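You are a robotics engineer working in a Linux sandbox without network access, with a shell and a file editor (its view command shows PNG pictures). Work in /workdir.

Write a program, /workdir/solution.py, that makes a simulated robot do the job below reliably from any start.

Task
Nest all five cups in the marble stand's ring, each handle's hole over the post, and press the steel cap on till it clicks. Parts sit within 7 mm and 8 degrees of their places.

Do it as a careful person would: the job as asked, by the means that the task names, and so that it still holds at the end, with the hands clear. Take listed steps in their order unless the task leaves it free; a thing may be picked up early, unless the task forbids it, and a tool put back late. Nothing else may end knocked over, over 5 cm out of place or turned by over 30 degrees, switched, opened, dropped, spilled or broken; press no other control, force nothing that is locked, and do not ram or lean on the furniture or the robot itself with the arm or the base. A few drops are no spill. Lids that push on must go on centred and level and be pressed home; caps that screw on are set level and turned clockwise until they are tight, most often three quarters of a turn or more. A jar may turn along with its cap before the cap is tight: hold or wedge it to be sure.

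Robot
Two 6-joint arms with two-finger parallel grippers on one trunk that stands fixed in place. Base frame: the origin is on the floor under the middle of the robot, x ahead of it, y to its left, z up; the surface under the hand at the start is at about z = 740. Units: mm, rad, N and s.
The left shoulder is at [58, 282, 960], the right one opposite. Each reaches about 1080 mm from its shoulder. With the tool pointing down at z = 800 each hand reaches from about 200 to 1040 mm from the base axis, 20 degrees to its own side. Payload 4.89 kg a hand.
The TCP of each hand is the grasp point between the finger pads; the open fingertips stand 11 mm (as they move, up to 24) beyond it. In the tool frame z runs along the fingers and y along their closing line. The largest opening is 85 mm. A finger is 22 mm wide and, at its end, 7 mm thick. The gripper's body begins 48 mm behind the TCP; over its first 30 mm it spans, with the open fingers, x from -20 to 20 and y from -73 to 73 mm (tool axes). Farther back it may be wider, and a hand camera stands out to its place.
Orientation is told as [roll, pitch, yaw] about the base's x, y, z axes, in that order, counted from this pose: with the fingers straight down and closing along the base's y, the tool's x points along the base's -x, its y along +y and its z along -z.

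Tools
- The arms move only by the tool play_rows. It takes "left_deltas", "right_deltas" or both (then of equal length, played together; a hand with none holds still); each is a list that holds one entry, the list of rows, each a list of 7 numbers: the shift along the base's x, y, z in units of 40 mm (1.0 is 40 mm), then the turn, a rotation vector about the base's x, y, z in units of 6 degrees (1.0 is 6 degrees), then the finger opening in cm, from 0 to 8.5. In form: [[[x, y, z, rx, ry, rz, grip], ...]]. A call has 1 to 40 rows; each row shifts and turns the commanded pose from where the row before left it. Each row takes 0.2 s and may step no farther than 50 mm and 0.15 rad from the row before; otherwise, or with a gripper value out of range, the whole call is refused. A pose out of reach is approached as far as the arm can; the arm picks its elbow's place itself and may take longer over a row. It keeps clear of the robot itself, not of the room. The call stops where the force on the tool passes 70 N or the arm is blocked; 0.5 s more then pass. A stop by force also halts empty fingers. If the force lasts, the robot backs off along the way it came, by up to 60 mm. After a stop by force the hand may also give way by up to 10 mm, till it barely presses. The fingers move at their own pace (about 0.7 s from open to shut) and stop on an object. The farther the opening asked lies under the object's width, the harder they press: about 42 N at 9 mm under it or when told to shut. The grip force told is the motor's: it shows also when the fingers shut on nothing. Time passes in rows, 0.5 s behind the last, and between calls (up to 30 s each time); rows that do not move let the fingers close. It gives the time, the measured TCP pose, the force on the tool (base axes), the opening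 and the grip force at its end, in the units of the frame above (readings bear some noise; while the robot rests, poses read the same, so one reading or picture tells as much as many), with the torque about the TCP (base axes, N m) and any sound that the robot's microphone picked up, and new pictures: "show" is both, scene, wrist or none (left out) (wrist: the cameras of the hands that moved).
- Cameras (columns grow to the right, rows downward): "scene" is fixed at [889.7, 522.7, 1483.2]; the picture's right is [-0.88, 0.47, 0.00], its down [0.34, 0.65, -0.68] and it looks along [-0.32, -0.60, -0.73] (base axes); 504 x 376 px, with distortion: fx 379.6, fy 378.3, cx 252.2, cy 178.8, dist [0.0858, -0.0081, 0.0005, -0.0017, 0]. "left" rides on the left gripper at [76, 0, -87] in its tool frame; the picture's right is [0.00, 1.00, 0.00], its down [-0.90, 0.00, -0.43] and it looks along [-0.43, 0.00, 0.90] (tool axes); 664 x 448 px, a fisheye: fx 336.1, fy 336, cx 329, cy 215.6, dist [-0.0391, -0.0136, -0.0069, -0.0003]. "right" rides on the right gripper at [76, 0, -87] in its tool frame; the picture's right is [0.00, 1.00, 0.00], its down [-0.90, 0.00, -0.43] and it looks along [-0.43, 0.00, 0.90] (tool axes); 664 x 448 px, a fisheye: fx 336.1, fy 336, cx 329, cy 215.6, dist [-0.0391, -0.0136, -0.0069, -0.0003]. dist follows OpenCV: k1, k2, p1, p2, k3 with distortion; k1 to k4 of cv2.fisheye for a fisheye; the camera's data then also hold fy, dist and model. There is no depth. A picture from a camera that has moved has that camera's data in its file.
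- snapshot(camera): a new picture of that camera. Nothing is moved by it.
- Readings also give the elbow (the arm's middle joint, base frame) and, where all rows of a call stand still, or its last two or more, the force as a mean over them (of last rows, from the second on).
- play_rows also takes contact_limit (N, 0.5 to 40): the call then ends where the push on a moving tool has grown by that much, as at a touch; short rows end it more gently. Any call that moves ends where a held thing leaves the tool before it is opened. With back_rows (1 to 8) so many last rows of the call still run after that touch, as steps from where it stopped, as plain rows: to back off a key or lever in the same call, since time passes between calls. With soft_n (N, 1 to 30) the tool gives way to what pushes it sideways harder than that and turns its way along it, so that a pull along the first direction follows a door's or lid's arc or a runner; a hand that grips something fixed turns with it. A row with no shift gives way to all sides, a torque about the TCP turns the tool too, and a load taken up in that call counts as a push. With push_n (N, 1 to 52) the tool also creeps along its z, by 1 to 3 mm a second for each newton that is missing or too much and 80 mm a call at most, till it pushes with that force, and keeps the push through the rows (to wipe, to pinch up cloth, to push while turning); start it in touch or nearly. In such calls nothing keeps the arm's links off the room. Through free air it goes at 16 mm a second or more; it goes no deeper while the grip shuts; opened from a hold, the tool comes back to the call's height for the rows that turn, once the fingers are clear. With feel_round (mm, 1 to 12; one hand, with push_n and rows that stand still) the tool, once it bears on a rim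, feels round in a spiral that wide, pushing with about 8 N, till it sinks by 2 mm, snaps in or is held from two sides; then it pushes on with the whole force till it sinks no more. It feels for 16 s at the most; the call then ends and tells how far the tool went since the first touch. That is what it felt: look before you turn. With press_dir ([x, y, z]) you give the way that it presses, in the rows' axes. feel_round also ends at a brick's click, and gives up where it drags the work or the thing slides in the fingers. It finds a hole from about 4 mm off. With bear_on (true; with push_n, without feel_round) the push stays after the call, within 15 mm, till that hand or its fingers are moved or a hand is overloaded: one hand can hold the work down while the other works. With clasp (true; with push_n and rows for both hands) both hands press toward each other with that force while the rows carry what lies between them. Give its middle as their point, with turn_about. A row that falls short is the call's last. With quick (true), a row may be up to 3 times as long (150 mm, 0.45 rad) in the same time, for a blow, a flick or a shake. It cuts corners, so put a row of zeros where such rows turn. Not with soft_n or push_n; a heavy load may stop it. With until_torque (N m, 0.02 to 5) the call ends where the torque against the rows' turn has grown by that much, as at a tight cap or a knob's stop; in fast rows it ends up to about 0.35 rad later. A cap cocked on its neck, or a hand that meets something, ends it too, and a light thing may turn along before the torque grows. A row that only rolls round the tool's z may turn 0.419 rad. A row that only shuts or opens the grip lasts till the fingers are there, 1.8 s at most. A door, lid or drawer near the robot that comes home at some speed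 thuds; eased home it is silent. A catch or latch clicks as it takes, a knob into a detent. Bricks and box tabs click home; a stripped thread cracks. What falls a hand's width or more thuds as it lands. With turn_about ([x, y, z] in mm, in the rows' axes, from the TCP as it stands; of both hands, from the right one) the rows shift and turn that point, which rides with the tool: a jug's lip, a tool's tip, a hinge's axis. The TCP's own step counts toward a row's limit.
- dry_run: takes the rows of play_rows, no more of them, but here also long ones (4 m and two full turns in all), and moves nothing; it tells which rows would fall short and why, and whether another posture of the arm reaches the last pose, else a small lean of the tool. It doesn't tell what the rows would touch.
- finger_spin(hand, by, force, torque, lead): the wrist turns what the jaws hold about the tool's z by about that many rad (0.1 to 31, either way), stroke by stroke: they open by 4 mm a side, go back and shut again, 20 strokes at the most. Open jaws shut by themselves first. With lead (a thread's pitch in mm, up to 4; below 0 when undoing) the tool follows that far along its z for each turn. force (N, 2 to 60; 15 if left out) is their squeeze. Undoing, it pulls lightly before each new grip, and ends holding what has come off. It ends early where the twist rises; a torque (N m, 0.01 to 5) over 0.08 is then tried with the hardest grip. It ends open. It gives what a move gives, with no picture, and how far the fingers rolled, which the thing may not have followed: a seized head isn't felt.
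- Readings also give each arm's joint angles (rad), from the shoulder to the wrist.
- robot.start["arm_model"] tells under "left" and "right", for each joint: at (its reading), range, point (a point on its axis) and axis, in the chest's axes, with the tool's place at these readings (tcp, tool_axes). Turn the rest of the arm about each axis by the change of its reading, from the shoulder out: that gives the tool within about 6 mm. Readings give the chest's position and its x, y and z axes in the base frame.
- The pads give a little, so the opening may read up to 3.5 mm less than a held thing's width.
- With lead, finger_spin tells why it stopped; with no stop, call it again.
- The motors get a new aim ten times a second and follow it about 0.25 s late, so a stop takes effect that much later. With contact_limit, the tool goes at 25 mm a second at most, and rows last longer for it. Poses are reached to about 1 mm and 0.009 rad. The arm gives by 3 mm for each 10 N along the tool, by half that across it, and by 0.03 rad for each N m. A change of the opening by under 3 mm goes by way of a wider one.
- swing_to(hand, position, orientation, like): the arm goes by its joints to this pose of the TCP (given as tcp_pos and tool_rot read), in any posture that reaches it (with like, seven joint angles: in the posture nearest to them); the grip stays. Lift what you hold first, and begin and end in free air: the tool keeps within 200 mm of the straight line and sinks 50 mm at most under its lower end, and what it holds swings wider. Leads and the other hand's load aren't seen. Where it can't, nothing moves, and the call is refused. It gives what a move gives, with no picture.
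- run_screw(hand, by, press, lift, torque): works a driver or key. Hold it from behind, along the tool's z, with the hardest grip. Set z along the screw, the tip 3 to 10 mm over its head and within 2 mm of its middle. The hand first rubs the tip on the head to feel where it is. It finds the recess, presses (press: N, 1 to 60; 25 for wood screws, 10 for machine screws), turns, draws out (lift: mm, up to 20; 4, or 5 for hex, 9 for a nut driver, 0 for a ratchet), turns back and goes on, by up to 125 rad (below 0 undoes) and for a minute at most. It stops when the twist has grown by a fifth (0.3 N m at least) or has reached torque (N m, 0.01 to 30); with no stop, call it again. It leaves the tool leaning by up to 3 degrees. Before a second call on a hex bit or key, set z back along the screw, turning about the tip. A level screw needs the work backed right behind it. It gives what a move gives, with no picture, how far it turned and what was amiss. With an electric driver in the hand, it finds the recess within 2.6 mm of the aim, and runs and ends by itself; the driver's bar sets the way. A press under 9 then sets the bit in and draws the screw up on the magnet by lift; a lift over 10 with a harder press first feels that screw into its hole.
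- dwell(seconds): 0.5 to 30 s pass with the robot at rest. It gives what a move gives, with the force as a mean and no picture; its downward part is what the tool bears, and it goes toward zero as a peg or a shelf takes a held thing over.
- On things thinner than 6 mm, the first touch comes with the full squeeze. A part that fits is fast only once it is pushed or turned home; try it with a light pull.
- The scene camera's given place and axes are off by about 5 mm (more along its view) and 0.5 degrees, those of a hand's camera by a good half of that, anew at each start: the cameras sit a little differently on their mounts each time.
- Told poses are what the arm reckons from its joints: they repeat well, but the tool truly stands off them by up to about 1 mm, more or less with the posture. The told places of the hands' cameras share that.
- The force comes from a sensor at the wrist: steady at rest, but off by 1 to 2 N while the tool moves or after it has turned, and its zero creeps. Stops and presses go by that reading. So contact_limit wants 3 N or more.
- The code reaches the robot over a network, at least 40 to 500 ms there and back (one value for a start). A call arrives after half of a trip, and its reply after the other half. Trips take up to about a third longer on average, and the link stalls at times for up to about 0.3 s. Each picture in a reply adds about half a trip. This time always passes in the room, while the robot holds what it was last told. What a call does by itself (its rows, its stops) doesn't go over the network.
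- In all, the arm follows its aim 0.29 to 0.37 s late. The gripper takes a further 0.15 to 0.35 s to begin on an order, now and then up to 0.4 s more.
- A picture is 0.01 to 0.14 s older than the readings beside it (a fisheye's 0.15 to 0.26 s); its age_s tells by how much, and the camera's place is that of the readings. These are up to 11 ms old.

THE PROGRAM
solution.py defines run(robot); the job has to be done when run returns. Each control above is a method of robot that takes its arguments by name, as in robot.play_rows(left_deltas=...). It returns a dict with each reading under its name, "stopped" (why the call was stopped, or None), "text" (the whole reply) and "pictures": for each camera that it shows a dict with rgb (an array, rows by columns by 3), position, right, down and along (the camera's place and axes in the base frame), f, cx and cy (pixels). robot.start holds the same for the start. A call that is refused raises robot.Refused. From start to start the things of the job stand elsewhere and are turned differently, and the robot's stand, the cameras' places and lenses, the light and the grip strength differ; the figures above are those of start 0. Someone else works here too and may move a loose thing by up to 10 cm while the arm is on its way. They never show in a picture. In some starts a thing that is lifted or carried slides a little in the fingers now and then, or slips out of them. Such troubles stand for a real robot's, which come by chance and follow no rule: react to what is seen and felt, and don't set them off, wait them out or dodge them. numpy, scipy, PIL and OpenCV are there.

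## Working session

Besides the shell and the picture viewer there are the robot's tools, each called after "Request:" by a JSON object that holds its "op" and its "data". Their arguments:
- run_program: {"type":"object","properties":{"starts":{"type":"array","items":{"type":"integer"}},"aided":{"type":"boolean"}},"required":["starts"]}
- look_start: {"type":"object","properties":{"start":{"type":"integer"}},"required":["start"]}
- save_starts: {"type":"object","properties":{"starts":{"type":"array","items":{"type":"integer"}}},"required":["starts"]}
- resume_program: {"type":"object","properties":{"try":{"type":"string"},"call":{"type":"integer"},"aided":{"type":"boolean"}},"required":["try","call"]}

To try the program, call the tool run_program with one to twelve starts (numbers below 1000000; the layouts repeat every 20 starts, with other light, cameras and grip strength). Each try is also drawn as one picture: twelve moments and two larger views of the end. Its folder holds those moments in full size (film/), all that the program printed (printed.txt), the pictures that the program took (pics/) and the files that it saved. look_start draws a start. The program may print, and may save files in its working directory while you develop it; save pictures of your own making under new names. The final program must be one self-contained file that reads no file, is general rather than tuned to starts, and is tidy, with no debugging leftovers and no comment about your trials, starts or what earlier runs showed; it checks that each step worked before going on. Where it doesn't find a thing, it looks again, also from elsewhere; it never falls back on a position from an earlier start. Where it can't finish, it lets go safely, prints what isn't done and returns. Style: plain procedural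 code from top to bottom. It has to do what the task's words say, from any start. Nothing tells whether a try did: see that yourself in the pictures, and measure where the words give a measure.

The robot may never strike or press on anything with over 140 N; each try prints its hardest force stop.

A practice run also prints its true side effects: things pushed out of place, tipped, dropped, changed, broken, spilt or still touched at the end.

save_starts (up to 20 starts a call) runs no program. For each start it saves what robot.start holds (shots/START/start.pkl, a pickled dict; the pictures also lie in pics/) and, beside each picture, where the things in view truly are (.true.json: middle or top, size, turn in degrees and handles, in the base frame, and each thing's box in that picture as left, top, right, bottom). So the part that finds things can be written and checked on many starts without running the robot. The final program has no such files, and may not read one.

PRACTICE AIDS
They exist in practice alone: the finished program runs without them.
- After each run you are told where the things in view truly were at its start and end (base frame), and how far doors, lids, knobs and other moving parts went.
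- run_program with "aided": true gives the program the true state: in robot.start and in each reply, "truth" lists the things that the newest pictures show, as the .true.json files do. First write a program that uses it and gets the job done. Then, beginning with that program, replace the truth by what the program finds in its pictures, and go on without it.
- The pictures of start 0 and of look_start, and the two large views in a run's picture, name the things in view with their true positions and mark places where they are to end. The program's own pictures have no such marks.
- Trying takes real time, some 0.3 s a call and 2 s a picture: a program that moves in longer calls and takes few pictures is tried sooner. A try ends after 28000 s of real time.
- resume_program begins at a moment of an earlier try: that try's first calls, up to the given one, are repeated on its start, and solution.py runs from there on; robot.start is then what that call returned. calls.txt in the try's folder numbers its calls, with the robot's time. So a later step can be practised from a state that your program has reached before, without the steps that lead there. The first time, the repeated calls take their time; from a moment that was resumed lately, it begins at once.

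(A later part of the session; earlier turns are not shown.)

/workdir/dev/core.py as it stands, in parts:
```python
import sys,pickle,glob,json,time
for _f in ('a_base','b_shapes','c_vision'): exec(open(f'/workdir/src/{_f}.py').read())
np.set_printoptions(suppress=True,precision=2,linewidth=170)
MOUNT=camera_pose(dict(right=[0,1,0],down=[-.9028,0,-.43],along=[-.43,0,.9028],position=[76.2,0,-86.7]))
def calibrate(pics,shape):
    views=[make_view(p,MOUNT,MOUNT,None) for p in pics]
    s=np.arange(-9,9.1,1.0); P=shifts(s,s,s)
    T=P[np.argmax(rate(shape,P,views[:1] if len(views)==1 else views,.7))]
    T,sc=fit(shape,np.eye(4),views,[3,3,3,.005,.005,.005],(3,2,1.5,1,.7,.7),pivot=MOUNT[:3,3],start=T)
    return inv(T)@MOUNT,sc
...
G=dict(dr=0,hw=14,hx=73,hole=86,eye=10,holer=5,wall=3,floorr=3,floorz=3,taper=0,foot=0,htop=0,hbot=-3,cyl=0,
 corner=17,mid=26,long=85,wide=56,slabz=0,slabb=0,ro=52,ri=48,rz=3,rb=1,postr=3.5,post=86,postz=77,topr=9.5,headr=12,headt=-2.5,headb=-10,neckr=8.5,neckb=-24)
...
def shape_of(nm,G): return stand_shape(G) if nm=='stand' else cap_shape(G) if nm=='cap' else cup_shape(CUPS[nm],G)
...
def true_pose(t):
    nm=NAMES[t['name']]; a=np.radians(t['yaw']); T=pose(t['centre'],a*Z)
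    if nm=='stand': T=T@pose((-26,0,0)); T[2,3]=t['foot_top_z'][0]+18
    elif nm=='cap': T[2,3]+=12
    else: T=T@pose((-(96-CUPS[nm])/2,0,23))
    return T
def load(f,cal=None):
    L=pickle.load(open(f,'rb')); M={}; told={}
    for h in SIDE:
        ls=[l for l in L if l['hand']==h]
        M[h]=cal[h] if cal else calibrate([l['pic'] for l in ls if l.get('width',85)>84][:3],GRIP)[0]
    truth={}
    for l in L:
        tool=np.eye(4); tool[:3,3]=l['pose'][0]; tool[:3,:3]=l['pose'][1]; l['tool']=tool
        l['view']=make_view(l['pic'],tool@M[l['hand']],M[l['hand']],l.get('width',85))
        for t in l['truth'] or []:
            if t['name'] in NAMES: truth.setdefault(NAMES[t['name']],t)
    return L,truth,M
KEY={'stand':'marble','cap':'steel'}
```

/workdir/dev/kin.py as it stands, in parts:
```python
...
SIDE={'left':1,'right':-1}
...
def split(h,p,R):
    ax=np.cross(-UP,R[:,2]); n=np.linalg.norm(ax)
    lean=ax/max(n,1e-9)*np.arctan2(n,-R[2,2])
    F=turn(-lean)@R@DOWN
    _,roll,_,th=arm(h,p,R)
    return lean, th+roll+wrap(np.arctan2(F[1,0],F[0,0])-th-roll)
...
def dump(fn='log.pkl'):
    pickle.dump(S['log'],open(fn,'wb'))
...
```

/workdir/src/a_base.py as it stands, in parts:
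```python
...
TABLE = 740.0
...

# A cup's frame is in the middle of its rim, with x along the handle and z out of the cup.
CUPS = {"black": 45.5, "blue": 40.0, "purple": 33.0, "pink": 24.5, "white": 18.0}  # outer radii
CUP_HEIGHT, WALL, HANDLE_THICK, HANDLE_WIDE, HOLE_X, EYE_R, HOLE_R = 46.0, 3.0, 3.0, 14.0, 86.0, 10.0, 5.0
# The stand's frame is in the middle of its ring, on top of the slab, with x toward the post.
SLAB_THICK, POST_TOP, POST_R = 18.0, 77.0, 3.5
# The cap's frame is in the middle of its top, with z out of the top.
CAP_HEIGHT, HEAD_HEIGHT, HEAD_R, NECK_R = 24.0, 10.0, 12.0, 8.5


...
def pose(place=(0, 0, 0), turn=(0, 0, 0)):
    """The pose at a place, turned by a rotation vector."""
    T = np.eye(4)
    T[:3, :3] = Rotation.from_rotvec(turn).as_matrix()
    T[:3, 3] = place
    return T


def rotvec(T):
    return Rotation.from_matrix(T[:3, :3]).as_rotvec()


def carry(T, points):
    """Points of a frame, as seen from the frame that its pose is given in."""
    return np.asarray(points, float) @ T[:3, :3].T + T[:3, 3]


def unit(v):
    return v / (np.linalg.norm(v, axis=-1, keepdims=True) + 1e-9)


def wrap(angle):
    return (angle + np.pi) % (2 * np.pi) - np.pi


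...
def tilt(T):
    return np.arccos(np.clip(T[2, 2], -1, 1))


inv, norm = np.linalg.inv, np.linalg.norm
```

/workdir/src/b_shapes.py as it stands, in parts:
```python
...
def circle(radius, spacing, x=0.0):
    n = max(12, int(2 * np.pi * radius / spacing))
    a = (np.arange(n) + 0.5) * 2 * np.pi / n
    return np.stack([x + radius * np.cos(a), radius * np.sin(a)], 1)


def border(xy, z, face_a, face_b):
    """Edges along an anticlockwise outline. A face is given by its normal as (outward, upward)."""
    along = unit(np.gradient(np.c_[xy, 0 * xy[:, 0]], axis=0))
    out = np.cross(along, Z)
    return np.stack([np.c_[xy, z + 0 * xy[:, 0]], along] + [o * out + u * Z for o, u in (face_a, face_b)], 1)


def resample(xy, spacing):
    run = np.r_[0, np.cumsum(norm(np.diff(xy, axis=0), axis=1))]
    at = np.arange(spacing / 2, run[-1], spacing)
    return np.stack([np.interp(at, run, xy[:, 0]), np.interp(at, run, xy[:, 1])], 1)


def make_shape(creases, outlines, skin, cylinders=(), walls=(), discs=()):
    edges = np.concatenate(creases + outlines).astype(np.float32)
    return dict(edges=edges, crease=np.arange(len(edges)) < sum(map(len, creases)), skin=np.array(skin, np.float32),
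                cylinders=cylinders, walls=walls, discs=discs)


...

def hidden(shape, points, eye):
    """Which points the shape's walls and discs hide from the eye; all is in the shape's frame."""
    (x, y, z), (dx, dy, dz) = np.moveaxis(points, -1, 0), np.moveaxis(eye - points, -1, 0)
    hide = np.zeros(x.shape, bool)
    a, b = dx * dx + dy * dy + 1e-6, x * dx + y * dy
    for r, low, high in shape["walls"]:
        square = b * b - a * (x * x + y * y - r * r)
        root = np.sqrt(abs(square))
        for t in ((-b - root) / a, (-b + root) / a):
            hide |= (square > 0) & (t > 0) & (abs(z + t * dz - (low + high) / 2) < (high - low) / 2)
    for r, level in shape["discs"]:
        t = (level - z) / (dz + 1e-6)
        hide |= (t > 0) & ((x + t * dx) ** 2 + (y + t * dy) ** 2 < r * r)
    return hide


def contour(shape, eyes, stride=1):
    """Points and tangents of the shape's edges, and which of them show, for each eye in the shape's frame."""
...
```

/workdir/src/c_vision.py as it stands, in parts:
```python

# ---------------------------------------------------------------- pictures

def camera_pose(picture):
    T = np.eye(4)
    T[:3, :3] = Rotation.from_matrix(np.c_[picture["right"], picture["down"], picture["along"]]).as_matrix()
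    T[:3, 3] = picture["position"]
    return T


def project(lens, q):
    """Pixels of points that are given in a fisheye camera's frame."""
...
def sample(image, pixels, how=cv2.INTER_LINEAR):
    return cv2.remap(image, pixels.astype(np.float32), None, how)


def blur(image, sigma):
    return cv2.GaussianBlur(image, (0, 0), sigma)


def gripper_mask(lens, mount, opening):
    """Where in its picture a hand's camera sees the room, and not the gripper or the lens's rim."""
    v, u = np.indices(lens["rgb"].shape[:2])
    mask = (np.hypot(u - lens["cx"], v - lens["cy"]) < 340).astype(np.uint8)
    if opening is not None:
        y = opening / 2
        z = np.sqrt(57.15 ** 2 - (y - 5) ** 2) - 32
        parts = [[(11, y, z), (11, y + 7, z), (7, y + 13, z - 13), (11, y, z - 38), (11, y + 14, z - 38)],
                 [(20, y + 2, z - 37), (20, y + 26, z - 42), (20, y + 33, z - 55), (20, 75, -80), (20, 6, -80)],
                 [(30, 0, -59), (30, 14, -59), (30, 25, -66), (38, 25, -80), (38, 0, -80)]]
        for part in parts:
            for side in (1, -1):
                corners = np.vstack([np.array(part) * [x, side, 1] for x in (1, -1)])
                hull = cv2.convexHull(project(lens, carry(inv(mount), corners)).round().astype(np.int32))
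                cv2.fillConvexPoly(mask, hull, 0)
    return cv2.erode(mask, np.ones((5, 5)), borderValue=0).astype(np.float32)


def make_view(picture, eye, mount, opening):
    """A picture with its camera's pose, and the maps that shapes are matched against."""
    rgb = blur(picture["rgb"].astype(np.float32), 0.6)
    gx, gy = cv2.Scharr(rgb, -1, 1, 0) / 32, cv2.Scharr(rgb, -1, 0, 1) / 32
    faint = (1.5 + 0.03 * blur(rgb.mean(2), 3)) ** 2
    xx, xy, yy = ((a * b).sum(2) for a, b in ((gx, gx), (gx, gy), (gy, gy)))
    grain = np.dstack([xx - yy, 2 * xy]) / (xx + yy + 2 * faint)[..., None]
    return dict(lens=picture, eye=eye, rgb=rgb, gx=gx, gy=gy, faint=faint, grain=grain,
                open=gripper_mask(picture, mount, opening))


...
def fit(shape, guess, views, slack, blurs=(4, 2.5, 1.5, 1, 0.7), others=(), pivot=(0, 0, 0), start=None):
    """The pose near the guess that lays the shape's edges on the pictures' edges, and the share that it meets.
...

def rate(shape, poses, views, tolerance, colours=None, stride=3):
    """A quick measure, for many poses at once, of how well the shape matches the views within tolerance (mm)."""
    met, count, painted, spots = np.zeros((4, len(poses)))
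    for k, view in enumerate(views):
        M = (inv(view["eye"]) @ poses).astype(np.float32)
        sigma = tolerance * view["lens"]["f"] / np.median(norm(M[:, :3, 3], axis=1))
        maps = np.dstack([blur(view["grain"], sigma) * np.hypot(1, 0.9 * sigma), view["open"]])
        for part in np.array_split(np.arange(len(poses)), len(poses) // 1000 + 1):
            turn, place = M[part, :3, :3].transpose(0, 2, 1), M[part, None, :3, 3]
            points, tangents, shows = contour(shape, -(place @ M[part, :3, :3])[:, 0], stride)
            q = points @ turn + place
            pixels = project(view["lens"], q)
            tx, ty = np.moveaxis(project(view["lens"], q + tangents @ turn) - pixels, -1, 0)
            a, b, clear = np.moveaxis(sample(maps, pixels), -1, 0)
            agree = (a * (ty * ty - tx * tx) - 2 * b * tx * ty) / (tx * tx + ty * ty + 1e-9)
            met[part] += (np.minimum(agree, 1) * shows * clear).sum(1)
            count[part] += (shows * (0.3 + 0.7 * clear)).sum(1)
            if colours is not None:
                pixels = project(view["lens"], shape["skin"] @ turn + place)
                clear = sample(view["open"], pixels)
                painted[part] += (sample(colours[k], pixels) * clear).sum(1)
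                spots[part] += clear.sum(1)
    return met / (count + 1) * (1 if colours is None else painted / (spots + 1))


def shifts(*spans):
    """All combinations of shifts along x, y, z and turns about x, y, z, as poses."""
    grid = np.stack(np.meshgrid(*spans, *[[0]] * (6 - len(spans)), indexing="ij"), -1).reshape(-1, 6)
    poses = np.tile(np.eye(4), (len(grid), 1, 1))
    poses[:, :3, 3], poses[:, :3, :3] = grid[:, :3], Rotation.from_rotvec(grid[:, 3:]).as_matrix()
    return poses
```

View /workdir/pics/a.png

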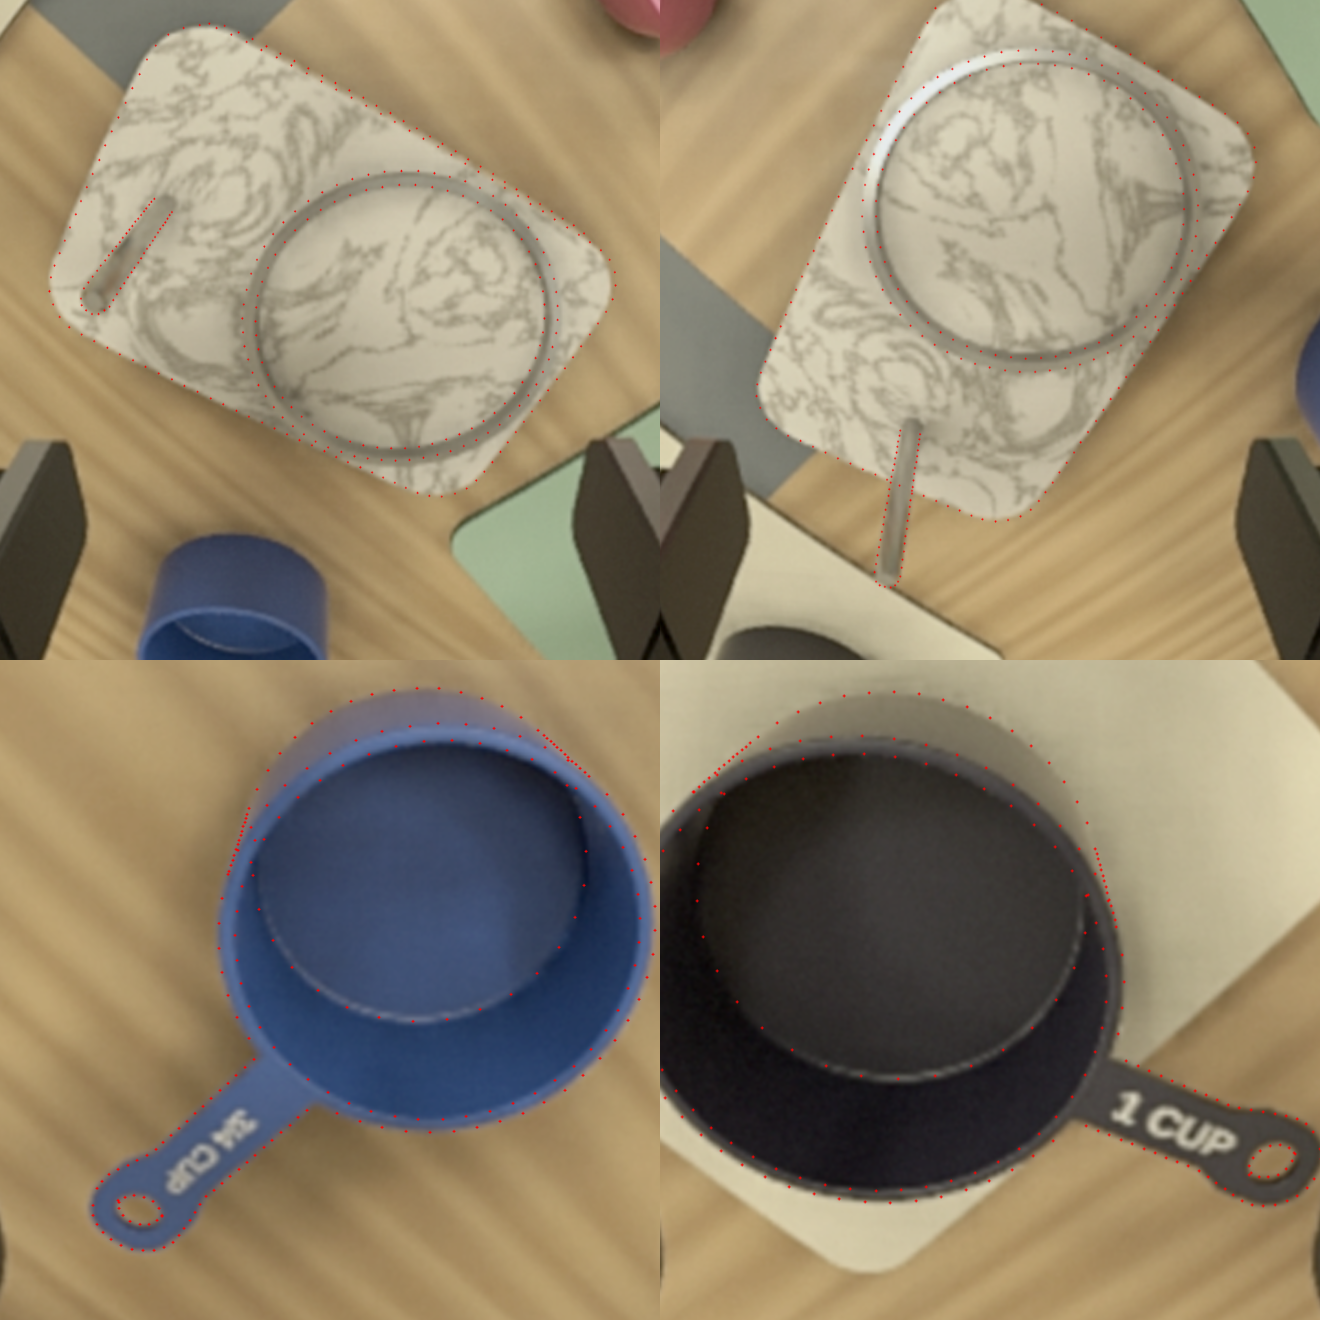

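```bash
cd /workdir; cat > dev/t14.py <<'E'
exec(open('dev/core.py').read())
cv2.setNumThreads(1)
kind=sys.argv[1]
items=[]
for f in ['runs/004_start4/log.pkl']+sorted(glob.glob('runs/007*/log.pkl')):
    L,truth,M=load(f)
    for i,l in enumerate(L):
        for nm,t in truth.items():
            if t['tilt']>0 or (kind=='cup')!=(nm in CUPS) or (kind!='cup' and nm!=kind): continue
            if l['name'].startswith(KEY.get(nm,nm)):
                if kind=='cup' and '004' not in f and len(items)%2==5: continue
                items.append([nm,true_pose(t),l['view'],None])
print(len(items))
SL=[5,5,.01,1e-4,1e-4,.1]
def total(G,upd=False):
    sh={nm:shape_of(nm,G) for nm in {i[0] for i in items}}; s=[]
    for it in items:
        T,sc=fit(sh[it[0]],it[1],[it[2]],SL,(2.5,1.5,1,.7) if upd else (.7,),start=it[3]); s.append(sc)
        if upd: it[3]=T
    return np.mean(s)
keys=dict(cup='dr wall floorr floorz taper foot cyl hw hx hole eye holer htop hbot',stand='corner mid long wide slabz slabb ro ri rz rb postr post postz',cap='topr headr headt headb neckr neckb')[kind].split()
for rnd in range(3):
    print(total(G,True))
    for k in keys:
        st={'hx':2,'corner':1.5,'headb':1.5,'headt':1,'floorz':1,'foot':1,'slabb':1.5,'rz':1,'rb':1,'postz':1,'neckb':1,'hbot':.8,'htop':.6,'slabz':.6,'topr':1}.get(k,.4)
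        a,b,c=(total({**G,k:G[k]+d*st}) for d in (-1,0,1))
        den=a-2*b+c; d=np.clip(.5*(a-c)/den,-1.5,1.5) if den<0 else np.sign(c-a)
        G[k]=round(float(G[k]+d*st),2)
    print({k:G[k] for k in keys},flush=True)
total(G,True)
D=np.array([np.r_[(inv(i[1])@i[3])[:2,3],np.degrees(rotvec(inv(i[1])@i[3])[2])] for i in items]); print('obj-frame err',D.mean(0),D.std(0))
json.dump({k:G[k] for k in keys},open(f'dev/G_{kind}.json','w'))
E
(python dev/t14.py cup > dev/o_cup.txt 2>&1 &) ; python dev/t14.py stand; python dev/t14.py cap; sleep 20; cat dev/o_cup.txt
```

```text
41
0.4614452954257232
{'corner': 18.5, 'mid': 26.4, 'long': 84.6, 'wide': 55.56, 'slabz': -0.04, 'slabb': 0.33, 'ro': 52.4, 'ri': 48.4, 'rz': 3.26, 'rb': 2.0, 'postr': 3.45, 'post': 85.4, 'postz': 76.0}
0.5418080298171989
{'corner': 19.98, 'mid': 26.8, 'long': 84.27, 'wide': 55.73, 'slabz': -0.16, 'slabb': 0.28, 'ro': 52.34, 'ri': 48.8, 'rz': 3.42, 'rb': 2.77, 'postr': 3.44, 'post': 85.65, 'postz': 76.05}
0.6215157859520519
{'corner': 20.15, 'mid': 27.4, 'long': 84.62, 'wide': 55.76, 'slabz': -0.38, 'slabb': 2.53, 'ro': 52.28, 'ri': 48.7, 'rz': 3.65, 'rb': 3.09, 'postr': 3.44, 'post': 85.58, 'postz': 76.22}
obj-frame err [-1.59  0.02 -0.1 ] [0.46 0.63 0.29]
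16
0.39525915979673387
{'topr': 9.46, 'headr': 11.6, 'headt': -2.61, 'headb': -9.64, 'neckr': 8.51, 'neckb': -24.06}
0.48433395074496427
{'topr': 9.34, 'headr': 11.56, 'headt': -2.59, 'headb': -9.56, 'neckr': 8.52, 'neckb': -24.1}
0.4884882665563259
{'topr': 9.27, 'headr': 11.55, 'headt': -2.59, 'headb': -9.53, 'neckr': 8.52, 'neckb': -24.12}
obj-frame err [-0.37 -0.51  0.04] [0.53 0.77 0.1 ]
73
0.6605917449216171
{'dr': -0.34, 'wall': 3.01, 'floorr': 3.15, 'floorz': 4.0, 'taper': 0.4, 'foot': 1.0, 'cyl': 0.59, 'hw': 13.78, 'hx': 70.0, 'hole': 85.62, 'eye': 10.19, 'holer': 5.02, 'htop': -0.2, 'hbot': -2.31}
0.7235898002978566
{'dr': -0.31, 'wall': 3.02, 'floorr': 3.28, 'floorz': 4.09, 'taper': 0.64, 'foot': 1.17, 'cyl': 0.44, 'hw': 13.81, 'hx': 70.04, 'hole': 85.61, 'eye': 10.28, 'holer': 4.9, 'htop': -0.21, 'hbot': -2.19}
0.729285504617828
{'dr': -0.31, 'wall': 3.02, 'floorr': 3.35, 'floorz': 4.26, 'taper': 0.57, 'foot': 1.34, 'cyl': 0.43, 'hw': 13.82, 'hx': 70.06, 'hole': 85.54, 'eye': 10.32, 'holer': 4.87, 'htop': -0.17, 'hbot': -2.07}
obj-frame err [0.06 0.01 0.  ] [0.68 0.63 0.33]
```

```bash
cd /workdir; python - <<'E'
import json
G={}
for k in ('cup','stand','cap'): G.update(json.load(open(f'dev/G_{k}.json')))
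G.update(mid=28,long=84.6,post=85.6)
json.dump(G,open('dev/G.json','w'))
E
python dev/t14.py stand > dev/o_stand.txt & cat > dev/t15.py <<'E'
exec(open('dev/core.py').read())
cv2.setNumThreads(1)
rows=[]
for f in ['runs/004_start4/log.pkl']+sorted(glob.glob('runs/007*/log.pkl')):
    L,truth,M=load(f)
    for i,l in enumerate(L):
        for nm,t in truth.items():
            if t['tilt']>0 or nm not in CUPS or not l['name'].startswith(nm): continue
            T0=true_pose(t); T,sc=fit(shape_of(nm,G),T0,[l['view']],[5,5,5,.001,.001,.1])
            alt=camera_pose(l['pic'])@inv(MOUNT)@inv(l['tool'])
            d=T[:3,3]-T0[:3,3]; d2=(alt@T)[:3,3]-T0[:3,3]; R=l['tool'][:3,:3]
            rows.append([SIDE[l['hand']],*d,*d2,*(R.T@d),'004' in f,*T0[:2,3]])
rows=np.array(rows); rows=rows[rows[:,10]==0]
for s in (1,-1):
    r=rows[rows[:,0]==s]; print(len(r),'tcp',r[:,1:4].mean(0),r[:,1:4].std(0),'cam',r[:,4:7].mean(0),r[:,4:7].std(0),'tool',r[:,7:10].mean(0),r[:,7:10].std(0))
E
python dev/t15.py; wait; cat dev/o_stand.txt
```

```text
31 tcp [-0.44 -0.    0.  ] [0.5  0.62 0.71] cam [-0.62 -0.03  0.59] [0.73 0.84 0.69] tool [ 0.2  -0.06 -0.  ] [0.66 0.58 0.71]
17 tcp [ 0.02 -0.08 -0.23] [0.55 0.53 0.49] cam [ 0.27 -0.08 -1.22] [0.78 0.78 1.65] tool [0.17 0.02 0.23] [0.37 0.65 0.49]
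41
0.68660930018231
{'corner': 19.89, 'mid': 27.87, 'long': 84.7, 'wide': 55.79, 'slabz': -0.5, 'slabb': 1.99, 'ro': 52.19, 'ri': 48.63, 'rz': 3.81, 'rb': 3.37, 'postr': 3.45, 'post': 85.79, 'postz': 76.21}
0.6985829508469342
{'corner': 19.97, 'mid': 27.92, 'long': 84.75, 'wide': 55.82, 'slabz': -0.6, 'slabb': 1.99, 'ro': 52.14, 'ri': 48.57, 'rz': 3.92, 'rb': 3.56, 'postr': 3.44, 'post': 85.81, 'postz': 76.19}
0.7030998347495929
{'corner': 20.04, 'mid': 27.94, 'long': 84.79, 'wide': 55.85, 'slabz': -0.68, 'slabb': 2.13, 'ro': 52.1, 'ri': 48.53, 'rz': 4.04, 'rb': 3.71, 'postr': 3.44, 'post': 85.82, 'postz': 76.18}
obj-frame err [-1.83  0.02 -0.1 ] [0.44 0.64 0.29]
```

```bash
cd /workdir; python - <<'E'
import json
G=json.load(open('dev/G.json')); G.update(json.load(open('dev/G_stand.json'))); json.dump(G,open('dev/G.json','w'))
E
sed -i 's/T@pose((-26,0,0))/T@pose((-28,0,0))/' dev/core.py
cat > dev/t16.py <<'E'
exec(open('dev/core.py').read())
import matplotlib; matplotlib.use('Agg'); import matplotlib.pyplot as plt
def chroma(rgb):
    g=np.log(rgb+10); return np.stack([g[...,0]-g[...,1],g[...,2]-g[...,1],g.mean(-1)],-1)
D={}; W=[]
for f in ['runs/004_start4/log.pkl']+sorted(glob.glob('runs/007*/log.pkl')):
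    L,truth,M=load(f)
    for h in SIDE:
        c=np.vstack([chroma(l['view']['rgb'])[l['view']['open']>0][::7] for l in [l for l in L if l['hand']==h][:3]])
        s=c[:,0]-c[:,1]; ok=(c[:,2]>4.3)&(c[:,0]>0)&(c[:,0]<.5)&(c[:,1]<-.25); wood=np.median(c[ok],0); W.append(np.r_[wood,ok.mean()])
        for l in L:
            if l['hand']!=h: continue
            v=l['view']; im=(chroma(v['rgb'])-wood).astype('float32')
            D.setdefault('bg',[]).append(im[v['open']>0][::701])
            for nm,t in truth.items():
                if t['tilt']>0: continue
                u=project(v['lens'],carry(inv(v['eye'])@true_pose(t),shape_of(nm,G)['skin']))[None]
                ok=sample(v['open'],u)[0]>.99
                if norm(v['eye'][:3,3]-t['centre'])<450: D.setdefault(nm,[]).append(sample(im,u)[0][ok])
print(np.array(W).mean(0),np.array(W).std(0),np.array(W).min(0),np.array(W).max(0))
fig,ax=plt.subplots(2,2,figsize=(14,13)); col=dict(bg='y',black='k',blue='b',purple='purple',pink='r',white='c',stand='g',cap='orange')
for nm in col:
    a=np.vstack(D[nm]); a=a[np.random.permutation(len(a))[:8000 if nm=='bg' else 900]]; print(nm,np.percentile(a,[10,50,90],axis=0).T.ravel())
    ax[0,0].plot(a[:,0],a[:,1],'.',color=col[nm],ms=2); ax[0,1].plot(a[:,1]-a[:,0],a[:,2],'.',color=col[nm],ms=2)
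    if nm in('bg','white','cap'): ax[1,0].plot(a[:,0],a[:,1],'.',color=col[nm],ms=2); ax[1,1].plot(a[:,1]-a[:,0],a[:,2],'.',color=col[nm],ms=2)
ax[1,0].axis([-.5,.2,-.2,.7]); ax[1,1].axis([-.2,1.1,-1.5,.8])
plt.tight_layout(); plt.savefig('pics/a.png',dpi=85)
E
python dev/t16.py
```

```text
Traceback (most recent call last):
  File "/workdir/dev/t16.py", line 2, in <module>
    import matplotlib; matplotlib.use('Agg'); import matplotlib.pyplot as plt
    ^^^^^^^^^^^^^^^^^
ModuleNotFoundError: No module named 'matplotlib'
```

```bash
cd /workdir; python - <<'E'
s=open('dev/t16.py').read()
s=s.replace("import matplotlib; matplotlib.use('Agg'); import matplotlib.pyplot as plt\n","")
a=s.index("fig,ax=")
s=s[:a]+'''
col=dict(bg=(0,200,200),black=(0,0,0),blue=(255,0,0),purple=(160,0,160),pink=(0,0,255),white=(255,200,0),stand=(0,160,0),cap=(0,120,255))
lim=[(-1,1,-.5,1.3),(-1.2,2.2,-2.2,.8),(-.5,.2,-.2,.7),(-.2,1.1,-1.5,.8)]; ims=[np.full((560,560,3),255,'uint8') for _ in lim]
def pl(k,x,y,c,r=1):
    a=lim[k]
    for u,v in zip((x-a[0])/(a[1]-a[0])*560,560-(y-a[2])/(a[3]-a[2])*560): cv2.circle(ims[k],(int(u),int(v)),r,c,-1)
for nm in col:
    a=np.vstack(D[nm]); a=a[np.random.permutation(len(a))[:8000 if nm=='bg' else 700]]; print(nm,np.percentile(a,[10,50,90],axis=0).T.ravel())
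    pl(0,a[:,0],a[:,1],col[nm]); pl(1,a[:,1]-a[:,0],a[:,2],col[nm])
    if nm in('bg','white','cap'): pl(2,a[:,0],a[:,1],col[nm]); pl(3,a[:,1]-a[:,0],a[:,2],col[nm])
for im,a in zip(ims,lim): cv2.putText(im,str(a),(5,15),0,.5,(0,0,0)); cv2.rectangle(im,(0,0),(559,559),(0,0,0))
cv2.imwrite('pics/a.png',np.vstack([np.hstack(ims[:2]),np.hstack(ims[2:])]))
'''
open('dev/t16.py','w').write(s)
E
python dev/t16.py
```

```text
[ 0.22 -0.44  4.98  0.53] [0.03 0.02 0.1  0.1 ] [ 0.13 -0.48  4.82  0.37] [ 0.27 -0.39  5.16  0.71]
bg [-0.22 -0.04  0.03 -0.03  0.14  0.32 -0.4  -0.01  0.27]
black [-0.17 -0.13 -0.05  0.23  0.37  0.53 -1.85 -1.08 -0.54]
blue [-0.63 -0.43 -0.26  0.64  0.81  1.   -1.25 -0.76 -0.25]
purple [ 0.01  0.18  0.33  0.64  0.84  1.11 -1.29 -0.69 -0.2 ]
pink [ 0.25  0.46  0.67  0.41  0.53  0.65 -1.04 -0.44  0.14]
white [-0.2  -0.15 -0.08  0.14  0.24  0.31 -0.54 -0.12  0.5 ]
stand [-0.17 -0.15 -0.14  0.23  0.26  0.28  0.02  0.26  0.42]
cap [-0.22 -0.15 -0.12  0.22  0.28  0.4  -0.26  0.02  0.53]
```

View /workdir/pics/a.png

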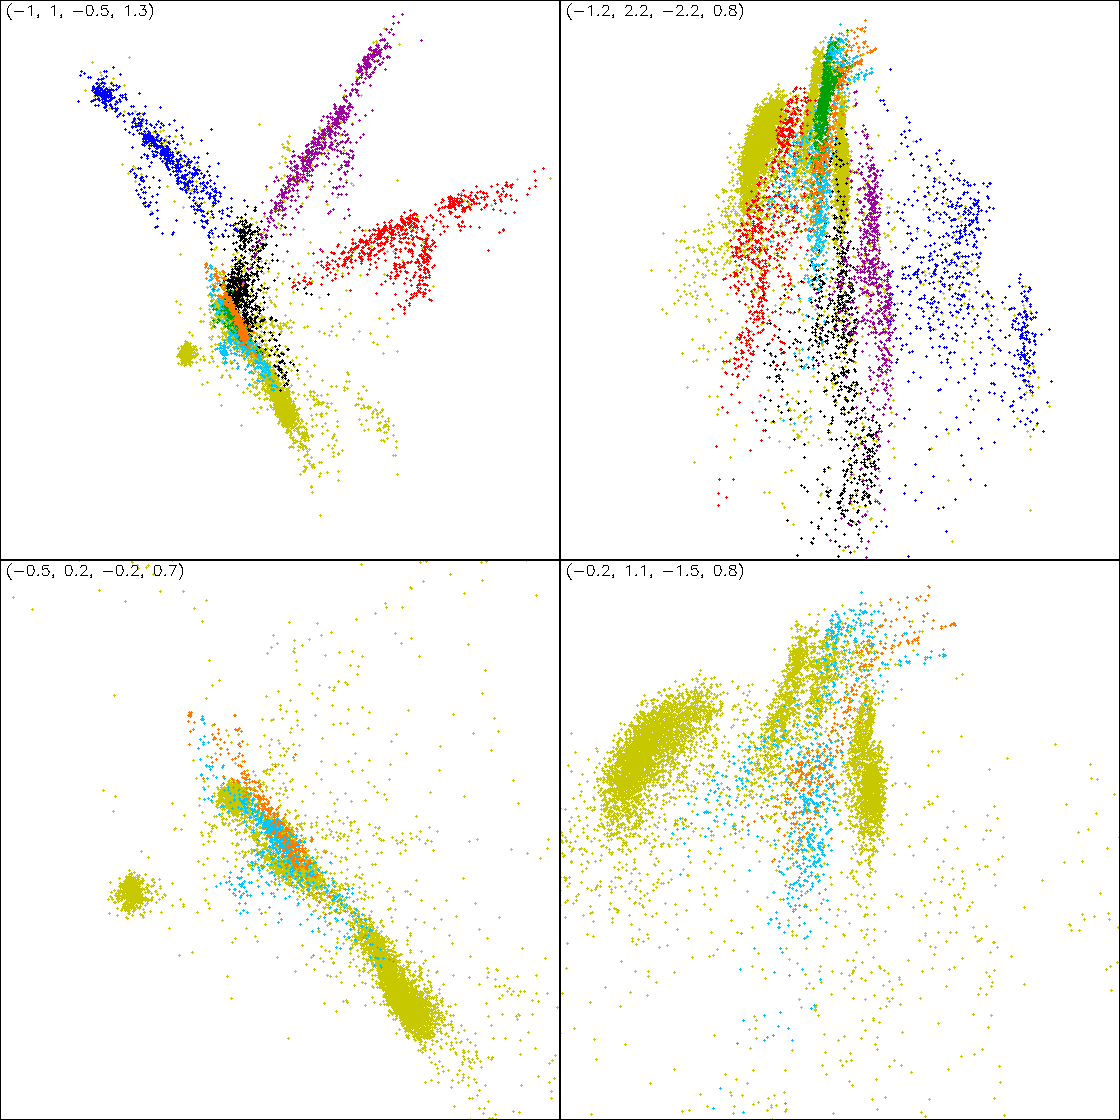

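```bash
cd /workdir; python - <<'E'
s=open('src/a_base.py').read()
a=s.index("# A cup's frame"); b=s.index("\n\n# ------")
s=s[:a]+'''# A cup's frame is in the middle of its rim, with x along the handle and z out of the cup.
CUPS = {"black": 45.5, "blue": 40.0, "purple": 33.0, "pink": 24.5, "white": 18.0}  # outer radii, largest first
CUP_HEIGHT, WALL, FLOOR, HANDLE_WIDE, HOLE_X = 46.0, 3.0, 4.0, 14.0, 85.8
# The stand's frame is in the middle of its ring, on top of the slab, with x toward the post.
SLAB_THICK, POST_HEIGHT = 18.0, 77.0
# The cap's frame is in the middle of its top, with z out of the top.
CAP_HEIGHT, HEAD_R, NECK_R, CAP_SEAT = 24.0, 11.6, 8.5, 90.0
'''+s[b:]
open('src/a_base.py','w').write(s)
s=open('src/b_shapes.py').read()
a=s.index("def make_shape"); b=s.index("def hidden")
s=s[:a]+'''def make_shape(creases, outlines, skin=(), middle=(0, 0, 0), cylinders=(), walls=(), discs=()):
    edges = np.concatenate(creases + outlines).astype(np.float32)
    return dict(edges=edges, crease=np.arange(len(edges)) < sum(map(len, creases)), skin=np.array(skin, np.float32),
                middle=np.array(middle, float), cylinders=cylinders, walls=walls, discs=discs)


def cup_shape(r):
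    spacing = 2 + r / 15
    rim = circle(r - 0.3, spacing)
    rim = rim[(rim[:, 0] < 0) | (abs(rim[:, 1]) > HANDLE_WIDE / 2 + 1)]
    a = np.linspace(-1.9, 0, 12)
    half = np.vstack([[[r + 1, -6.9], [70, -6.9]], np.c_[85.6 + 10.3 * np.cos(a), 10.3 * np.sin(a)]])
    handle, hole = resample(np.vstack([half, half[-2::-1] * [1, -1]]), 2.5), circle(4.9, 2, 85.6)
    creases = [border(rim, 0, UP, OUT), border(circle(r - WALL, spacing), 0, UP, IN),
               border(circle(r - 3.3, 2 * spacing), FLOOR + 0.2 - CUP_HEIGHT, UP, UP)]
    outlines = [border(circle(r - 0.6, spacing), 1.3 - CUP_HEIGHT, DOWN, OUT),
                border(handle, -0.2, UP, OUT), border(handle, -2.2, DOWN, OUT),
                border(hole, -0.2, UP, IN), border(hole, -2.2, DOWN, IN)]
    skin = [(*p, z) for z in (-6, -40) for p in circle(r - 6, 99)[::2]] + [(x, 0, -1) for x in (r + 2, 77, 93)]
    return make_shape(creases, outlines, skin, (0, 0, -CUP_HEIGHT / 2), [(0, r - 0.4, 3 - CUP_HEIGHT, -3)],
                      [(r - WALL / 2, -CUP_HEIGHT, 0)], [(r - WALL / 2, FLOOR / 2 - CUP_HEIGHT)])


def stand_shape():
    a = np.linspace(0, np.pi / 2, 8)
    corners = [np.c_[28 + 64.8 * sx + 20 * np.cos(a + k * np.pi / 2), 35.85 * sy + 20 * np.sin(a + k * np.pi / 2)]
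               for k, (sx, sy) in enumerate(((1, 1), (-1, 1), (-1, -1), (1, -1)))]
    slab = resample(np.vstack(corners + [corners[0][:1]]), 5)
    creases = [border(slab, -0.7, UP, OUT), border(circle(52.1, 5), 3.9, UP, OUT), border(circle(48.5, 5), 3.9, UP, IN)]
    outlines = [border(slab, 2 - SLAB_THICK, DOWN, OUT), border(circle(3, 1.5, HOLE_X), POST_HEIGHT - 0.8, UP, OUT)]
    skin = [(x, y, 0) for x in (-35, 0, 35, 65, 95) for y in (-30, 0, 30)]
    return make_shape(creases, outlines, skin, (28, 0, 0), [(HOLE_X, 3.45, z, z + 21) for z in (3, 27, 51)])


def cap_shape():
    bevel, head = (0.7, 0.7), circle(HEAD_R, 2)
    outlines = [border(circle(9.3, 2), 0, UP, bevel), border(head, -2.6, bevel, OUT), border(head, -9.5, DOWN, OUT),
                border(circle(NECK_R, 2), -CAP_HEIGHT, DOWN, OUT)]
    skin = [(0, 0, -2)] + [(*p, -2) for p in circle(5, 99)[::3]]
    return make_shape([], outlines, skin, (0, 0, -8), [(0, HEAD_R, -9.5, -2.6), (0, NECK_R, 1 - CAP_HEIGHT, -11)],
                      [(HEAD_R - 0.6, -9, -3), (NECK_R - 1, 1 - CAP_HEIGHT, -3)], [(HEAD_R - 0.6, -5)])


def gripper_shape():
    """Straight edges of the open gripper that its camera sees against the room, in the tool's frame."""
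    lines = np.array([[(-11, 42.65, 7), (-11, 42.6, -22)], [(5, 42.6, 11.45), (-7, 42.6, 11.4)],
                      [(11, 48.3, 7.95), (11, 43, 7.85)], [(16.75, 30.95, -46.85), (16.75, 23.2, -55.95)],
                      [(17.3, 38.85, -55.75), (17.3, 32.3, -63.4)], [(12.05, 73.25, -43), (12.05, 70.75, -62.45)],
                      [(10.45, 14.25, -48.27), (10.45, 8.25, -48.27)], [(10.45, 6.1, -48.75), (10.45, 1.15, -50.1)]])
    return make_shape([np.stack([np.linspace(a, b, 10), *(np.tile(v, (10, 1)) for v in (unit(b - a), -Z, -Z))], 1)
                       for a, b in np.vstack([lines, lines * [1, -1, 1]])], [])


UP, DOWN, OUT, IN = (0, 1), (0, -1), (1, 0), (-1, 0)
SHAPES = {"stand": stand_shape(), "cap": cap_shape(), **{name: cup_shape(r) for name, r in CUPS.items()}}


'''+s[b:]
open('src/b_shapes.py','w').write(s)

s=open('src/c_vision.py').read()
a=s.index("def rate("); b=s.index("def shifts")
s=s[:a]+'''def rate(shape, poses, views, tolerance, colour=None, stride=3):
    """A quick measure, for many poses at once, of how well the shape matches the views within tolerance (mm)."""
    met, count, painted, spots = np.zeros((4, len(poses)))
    for view in views:
        M = (inv(view["eye"]) @ poses).astype(np.float32)
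        middles = M[:, :3, :3] @ shape["middle"] + M[:, :3, 3]
        far = norm(middles, axis=1)
        near = np.flatnonzero((far < SIGHT) & (middles[:, 2] > 0.5 * far))
        if not len(near):
            continue
        sigma = tolerance * view["lens"]["f"] / np.median(far[near])
        maps = np.dstack([blur(view["grain"], sigma) * np.hypot(1, 0.9 * sigma), view["open"]])
        paint = colour and colour_map(view, colour)
        for part in np.array_split(near, len(near) // 500 + 1):
            turn, place, weight = M[part, :3, :3].transpose(0, 2, 1), M[part, None, :3, 3], (300 / far[part]) ** 2
            points, tangents, shows = contour(shape, -(place @ M[part, :3, :3])[:, 0], stride)
            q = points @ turn + place
            pixels = project(view["lens"], q)
            tx, ty = np.moveaxis(project(view["lens"], q + tangents @ turn) - pixels, -1, 0)
            a, b, clear = np.moveaxis(sample(maps, pixels), -1, 0)
            agree = (a * (ty * ty - tx * tx) - 2 * b * tx * ty) / (tx * tx + ty * ty + 1e-9)
            met[part] += weight * (np.minimum(agree, 1) * shows * clear).sum(1)
            count[part] += weight * (shows * (0.2 + 0.8 * clear)).sum(1)
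            if colour:
                pixels = project(view["lens"], shape["skin"] @ turn + place)
                clear = sample(view["open"], pixels)
                painted[part] += weight * (sample(paint, pixels) * clear).sum(1)
                spots[part] += weight * clear.sum(1)
    return met / (count + 1) * (painted / (spots + 0.1) if colour else 1)


'''+s[b:]
s=s.replace('''def make_view(picture, eye, mount, opening):''','''def tones(rgb):
    """Redness, blueness and brightness, on a logarithmic scale."""
    r, g, b = np.moveaxis(np.log(rgb + np.float32(10)), -1, 0)
    return np.stack([r - g, b - g, (r + g + b) / 3], -1)


def grey_of(pictures):
    """The tones that grey has in a camera, judged from the wooden table top."""
    t = np.vstack([tones(p["rgb"][:250:3, 60:-60:3]).reshape(-1, 3) for p in pictures])
    warm = t[:, 0] - t[:, 1]
    wood = t[(warm > np.percentile(warm, 60)) & (t[:, 2] > np.percentile(t[:, 2], 30))]
    return (np.median(wood, 0) + [-0.16, 0.31, 0]).astype(np.float32)


def ramp(x, zero, one):
    return np.clip((x - zero) / (one - zero), 0, 1)


def colour_map(view, name):
    """How well each pixel has the colour of the named part, from 0 to 1."""
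    red, blue, bright = np.moveaxis(view["tones"], -1, 0)
    strength = np.hypot(red, blue)
    if name in HUES:
        return ramp(strength, 0.1, 0.22) * ramp(abs(wrap(np.arctan2(blue, red) - HUES[name])), 0.5, 0.3)
    if name == "black":
        return ramp(strength, 0.4, 0.25) * ramp(bright, -0.3, -0.7)
    return ramp(strength, 0.26, 0.14) * (ramp(bright, -0.5, -0.2) if name == "stand" else ramp(bright, -1.3, -0.8))


def make_view(picture, eye, mount, opening, grey=0):''')
s=s.replace("rgb=rgb, gx=gx","tones=tones(rgb) - grey, gx=gx")
s=s.replace("# ---------------------------------------------------------------- pictures\n","""# ---------------------------------------------------------------- pictures

SIGHT = 520.0  # a camera is trusted up to this distance
HUES = {"blue": 2.05, "purple": 1.03, "pink": 0.36}

""")
s=s.replace('''[(30, 0, -59), (30, 14, -59), (30, 25, -66), (38, 25, -80), (38, 0, -80)]''','''[(11, 0, -47), (11, 15, -47), (30, 25, -66), (38, 25, -80), (38, 0, -80)]''')
open('src/c_vision.py','w').write(s)
E
cat > src/d_find.py <<'E'


# ---------------------------------------------------------------- finding things

def resting(name, T, level=TABLE + 2):
    """The pose moved up or down till the part's lowest point is at that level."""
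    return pose((level - carry(T, SHAPES[name]["edges"][:, 0])[:, 2].min()) * Z) @ T


def lies(name):
    """The ways that a part can lie on the table, with its middle over the origin."""
    turns = [pose()]
    if name == "cap":
        turns += [pose(turn=1.35 * Y), pose(turn=np.pi * Y)]
    elif name in CUPS:
        droop = pose(turn=np.arcsin((CUPS[name] - 10) / HOLE_X) * Y)
        turns += [pose(turn=np.arctan2(43, 96 - CUPS[name]) * Y), droop @ pose(turn=np.pi / 2 * X),
                  droop @ pose(turn=-np.pi / 2 * X), pose(turn=np.pi * X)]
    return [resting(name, T @ pose(-SHAPES[name]["middle"])) for T in turns]


def middle(name, T):
    return carry(T, SHAPES[name]["middle"])


def apart(name, A, B):
    """How far (mm) a part's points lie from each other in two poses; the cap is the same all round."""
    points = np.array([(0, 0, 0), (0, 0, -CAP_HEIGHT)] if name == "cap" else [(0, 0, 0), (0, 0, -40), (HOLE_X, 0, 0)])
    return norm(points @ (A - B)[..., :3, :3].swapaxes(-1, -2) + (A - B)[..., None, :3, 3], axis=-1).max(-1)


def best_few(name, poses, scores, count, gap):
    """The best poses that lie farther than gap from each other."""
    poses, kept = poses[np.argsort(-scores)[:100 * count]], []
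    while len(poses) and len(kept) < count:
        kept.append(poses[0])
        poses = poses[apart(name, poses, poses[0]) > gap]
    return np.array(kept)


def jiggle(name, poses, count, size):
    """Poses scattered round each of the poses by about size (mm)."""
    steps = np.random.default_rng(0).normal(size=(count, 6)) * size * (np.arange(count) > 0)[:, None]
    steps *= {"stand": (1, 1, 0, 0, 0, 0.015), "cap": (1, 1, 0.5, 0.04, 0.04, 0.05)}.get(name, (1, 1, 0.5, 0.02, 0.02, 0.02))
    moved = np.repeat(poses[:, None], count, 1)
    moved[..., :3, :3] = Rotation.from_rotvec(steps[:, 3:]).as_matrix() @ moved[..., :3, :3]
    moved[..., :3, 3] += steps[:, :3] + (poses[:, None] - moved)[..., :3, :3] @ SHAPES[name]["middle"]
    return moved


def likely_places(name, views, box, spacing, level):
    """Places in the box (x from, x to, y from, y to) where the views show the part's colour, with edges close by."""
    places = shifts(np.arange(*box[:2], spacing), np.arange(*box[2:], spacing), [level])[:, :3, 3]
    total, count = np.zeros((2, len(places)))
    for view in views:
        q = carry(inv(view["eye"]), places)
        paint = colour_map(view, name)
        if name in ("white", "cap", "stand"):
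            paint = paint * ramp(blur(norm(view["grain"], axis=2), 6), 0.08, 0.2)
        pixels = project(view["lens"], q)[None]
        weight = sample(view["open"], pixels)[0] * (norm(q, axis=1) < SIGHT)
        total, count = total + weight * sample(blur(paint, 2), pixels)[0], count + weight
    share = total / (count + 0.01)
    order = np.argsort(-share)[:2500]
    return places[order[share[order] > 0.45]] * [1, 1, 0]


def judge(name, guess, views, others=()):
    """Fit the part from a guess; gives its score (0 to 1) and pose."""
    shape = SHAPES[name]
    slack = (8, 8, 2, 0.01, 0.01, 0.1) if name == "stand" else (5, 5, 5, 0.15, 0.15, 0.15)
    T, score = fit(shape, guess, views, slack, others=others, pivot=shape["middle"])
    painted = spots = 0
    for view in views:
        q = carry(inv(view["eye"]) @ T, shape["skin"])
        pixels = project(view["lens"], q)[None]
        clear = sample(view["open"], pixels) * (norm(q, axis=1) < SIGHT)
        for other, at in others:
            clear = clear * ~hidden(other, carry(inv(at) @ T, shape["skin"]), carry(inv(at), view["eye"][:3, 3]))
        painted, spots = painted + (clear * sample(colour_map(view, name), pixels)).sum(), spots + clear.sum()
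    return score * ramp(painted / (spots + 1), 0.1, 0.7), T


def search(name, views, box, others=()):
    """Scores and poses of the best matches of a part in the box, the best first."""
    shape = SHAPES[name]
    size = 2.0 if name == "cap" else 4.0
    turns = [pose(turn=a * Z) @ T for T in lies(name)
             for a in np.linspace(0, 2 * np.pi, 36 if name != "cap" else 1 if abs(T[2, 2]) > 0.9 else 12, endpoint=False)]
    places = likely_places(name, views, box, 2.2 * size, TABLE + 20)
    if not len(places):
        return []
    poses = np.tile(turns, (len(places), 1, 1))
    poses[:, :3, 3] += np.repeat(places, len(turns), 0)
    poses = best_few(name, poses, rate(shape, poses, views, size, name, 2 if name == "cap" else 6), 60, 3 * size)
    for scale, count in ((0.7, 30), (0.4, 16), (0.25, 8)):
        tried = jiggle(name, poses, 80, scale * size * 1.2)
        scores = rate(shape, tried.reshape(-1, 4, 4), views, max(0.8, scale * size), name, 2).reshape(len(poses), -1)
        poses = best_few(name, tried[np.arange(len(poses)), scores.argmax(1)], scores.max(1), count, 3 * size)
    near = lambda T: [v for v in views if norm(v["eye"][:3, 3] - T[:3, 3]) < SIGHT]
    return sorted((judge(name, T, near(T), others) for T in poses), key=lambda found: -found[0])
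E
python - <<'E'
s=open('/workdir/dev/core.py').read()
s=s.replace("('a_base','b_shapes','c_vision')","('a_base','b_shapes','c_vision','d_find')")
a=s.index("GRIP=");b=s.index("NAMES=")
s=s[:a]+"GRIP=gripper_shape()\n"+s[b:]
s=s.replace("    truth={}\n","    truth={}; grey={h:grey_of([l['pic'] for l in L if l['hand']==h][:3]) for h in SIDE}\n").replace("l.get('width',85))\n        for t","l.get('width',85),grey[l['hand']])\n        for t")
s=s.replace("P[np.argmax(rate(shape,P,views[:1] if len(views)==1 else views,.7))]","P[np.argmax(rate(shape,P,views,.7))]")
open('/workdir/dev/core.py','w').write(s)
E
cat > dev/t17.py <<'E'
exec(open('dev/core.py').read())
cv2.setNumThreads(1)
for f in sorted(glob.glob('runs/007*/log.pkl'))[int(sys.argv[1])::2]:
    L,truth,M=load(f); vs=[l['view'] for l in L[:6]]; out=[f[-10:-8]]
    for nm in SHAPES:
        t0=time.time(); r=search(nm,vs,(280,1030,-520,520)); t=truth[nm]; T0=true_pose(t)
        err=lambda T: apart(nm,T,T0) if t['tilt']<3 else norm(carry(T,(0,0,-12) if nm=='cap' else ((96-CUPS[nm])/2,0,-23))-t['centre'])+abs(np.degrees(tilt(T))-t['tilt'])/2
        wrong=[s for s,T in r if err(T)>12]; right=[s for s,T in r if err(T)<=12]
        out.append(f"{nm} {max(right,default=0):.2f}/{max(wrong,default=0):.2f} e{err(r[0][1]):.1f} {time.time()-t0:.0f}s"+('' if right and max(right)>max(wrong,default=0) else ' BAD'))
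    print(' | '.join(out),flush=True)
E
export OMP_NUM_THREADS=1 OPENBLAS_NUM_THREADS=1; python dev/t17.py 0 > dev/o0.txt 2>&1 & python dev/t17.py 1; wait; cat dev/o0.txt
```

```text
Traceback (most recent call last):
  File "/workdir/dev/t17.py", line 6, in <module>
    t0=time.time(); r=search(nm,vs,(280,1030,-520,520)); t=truth[nm]; T0=true_pose(t)
                      ~~~~~~^^^^^^^^^^^^^^^^^^^^^^^^^^^
  File "<string>", line 90, in search
  File "<string>", line 61, in likely_places
  File "<string>", line 26, in sample
cv2.error: OpenCV(4.12.0) /io/opencv/modules/imgproc/src/imgwarp.cpp:1713: error: (-215:Assertion failed) dst.cols < SHRT_MAX && dst.rows < SHRT_MAX && src.cols < SHRT_MAX && src.rows < SHRT_MAX in function 'remap'
Traceback (most recent call last):
  File "/workdir/dev/t17.py", line 6, in <module>
    t0=time.time(); r=search(nm,vs,(280,1030,-520,520)); t=truth[nm]; T0=true_pose(t)
                      ~~~~~~^^^^^^^^^^^^^^^^^^^^^^^^^^^
  File "<string>", line 90, in search
  File "<string>", line 61, in likely_places
  File "<string>", line 26, in sample
cv2.error: OpenCV(4.12.0) /io/opencv/modules/imgproc/src/imgwarp.cpp:1713: error: (-215:Assertion failed) dst.cols < SHRT_MAX && dst.rows < SHRT_MAX && src.cols < SHRT_MAX && src.rows < SHRT_MAX in function 'remap'
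```

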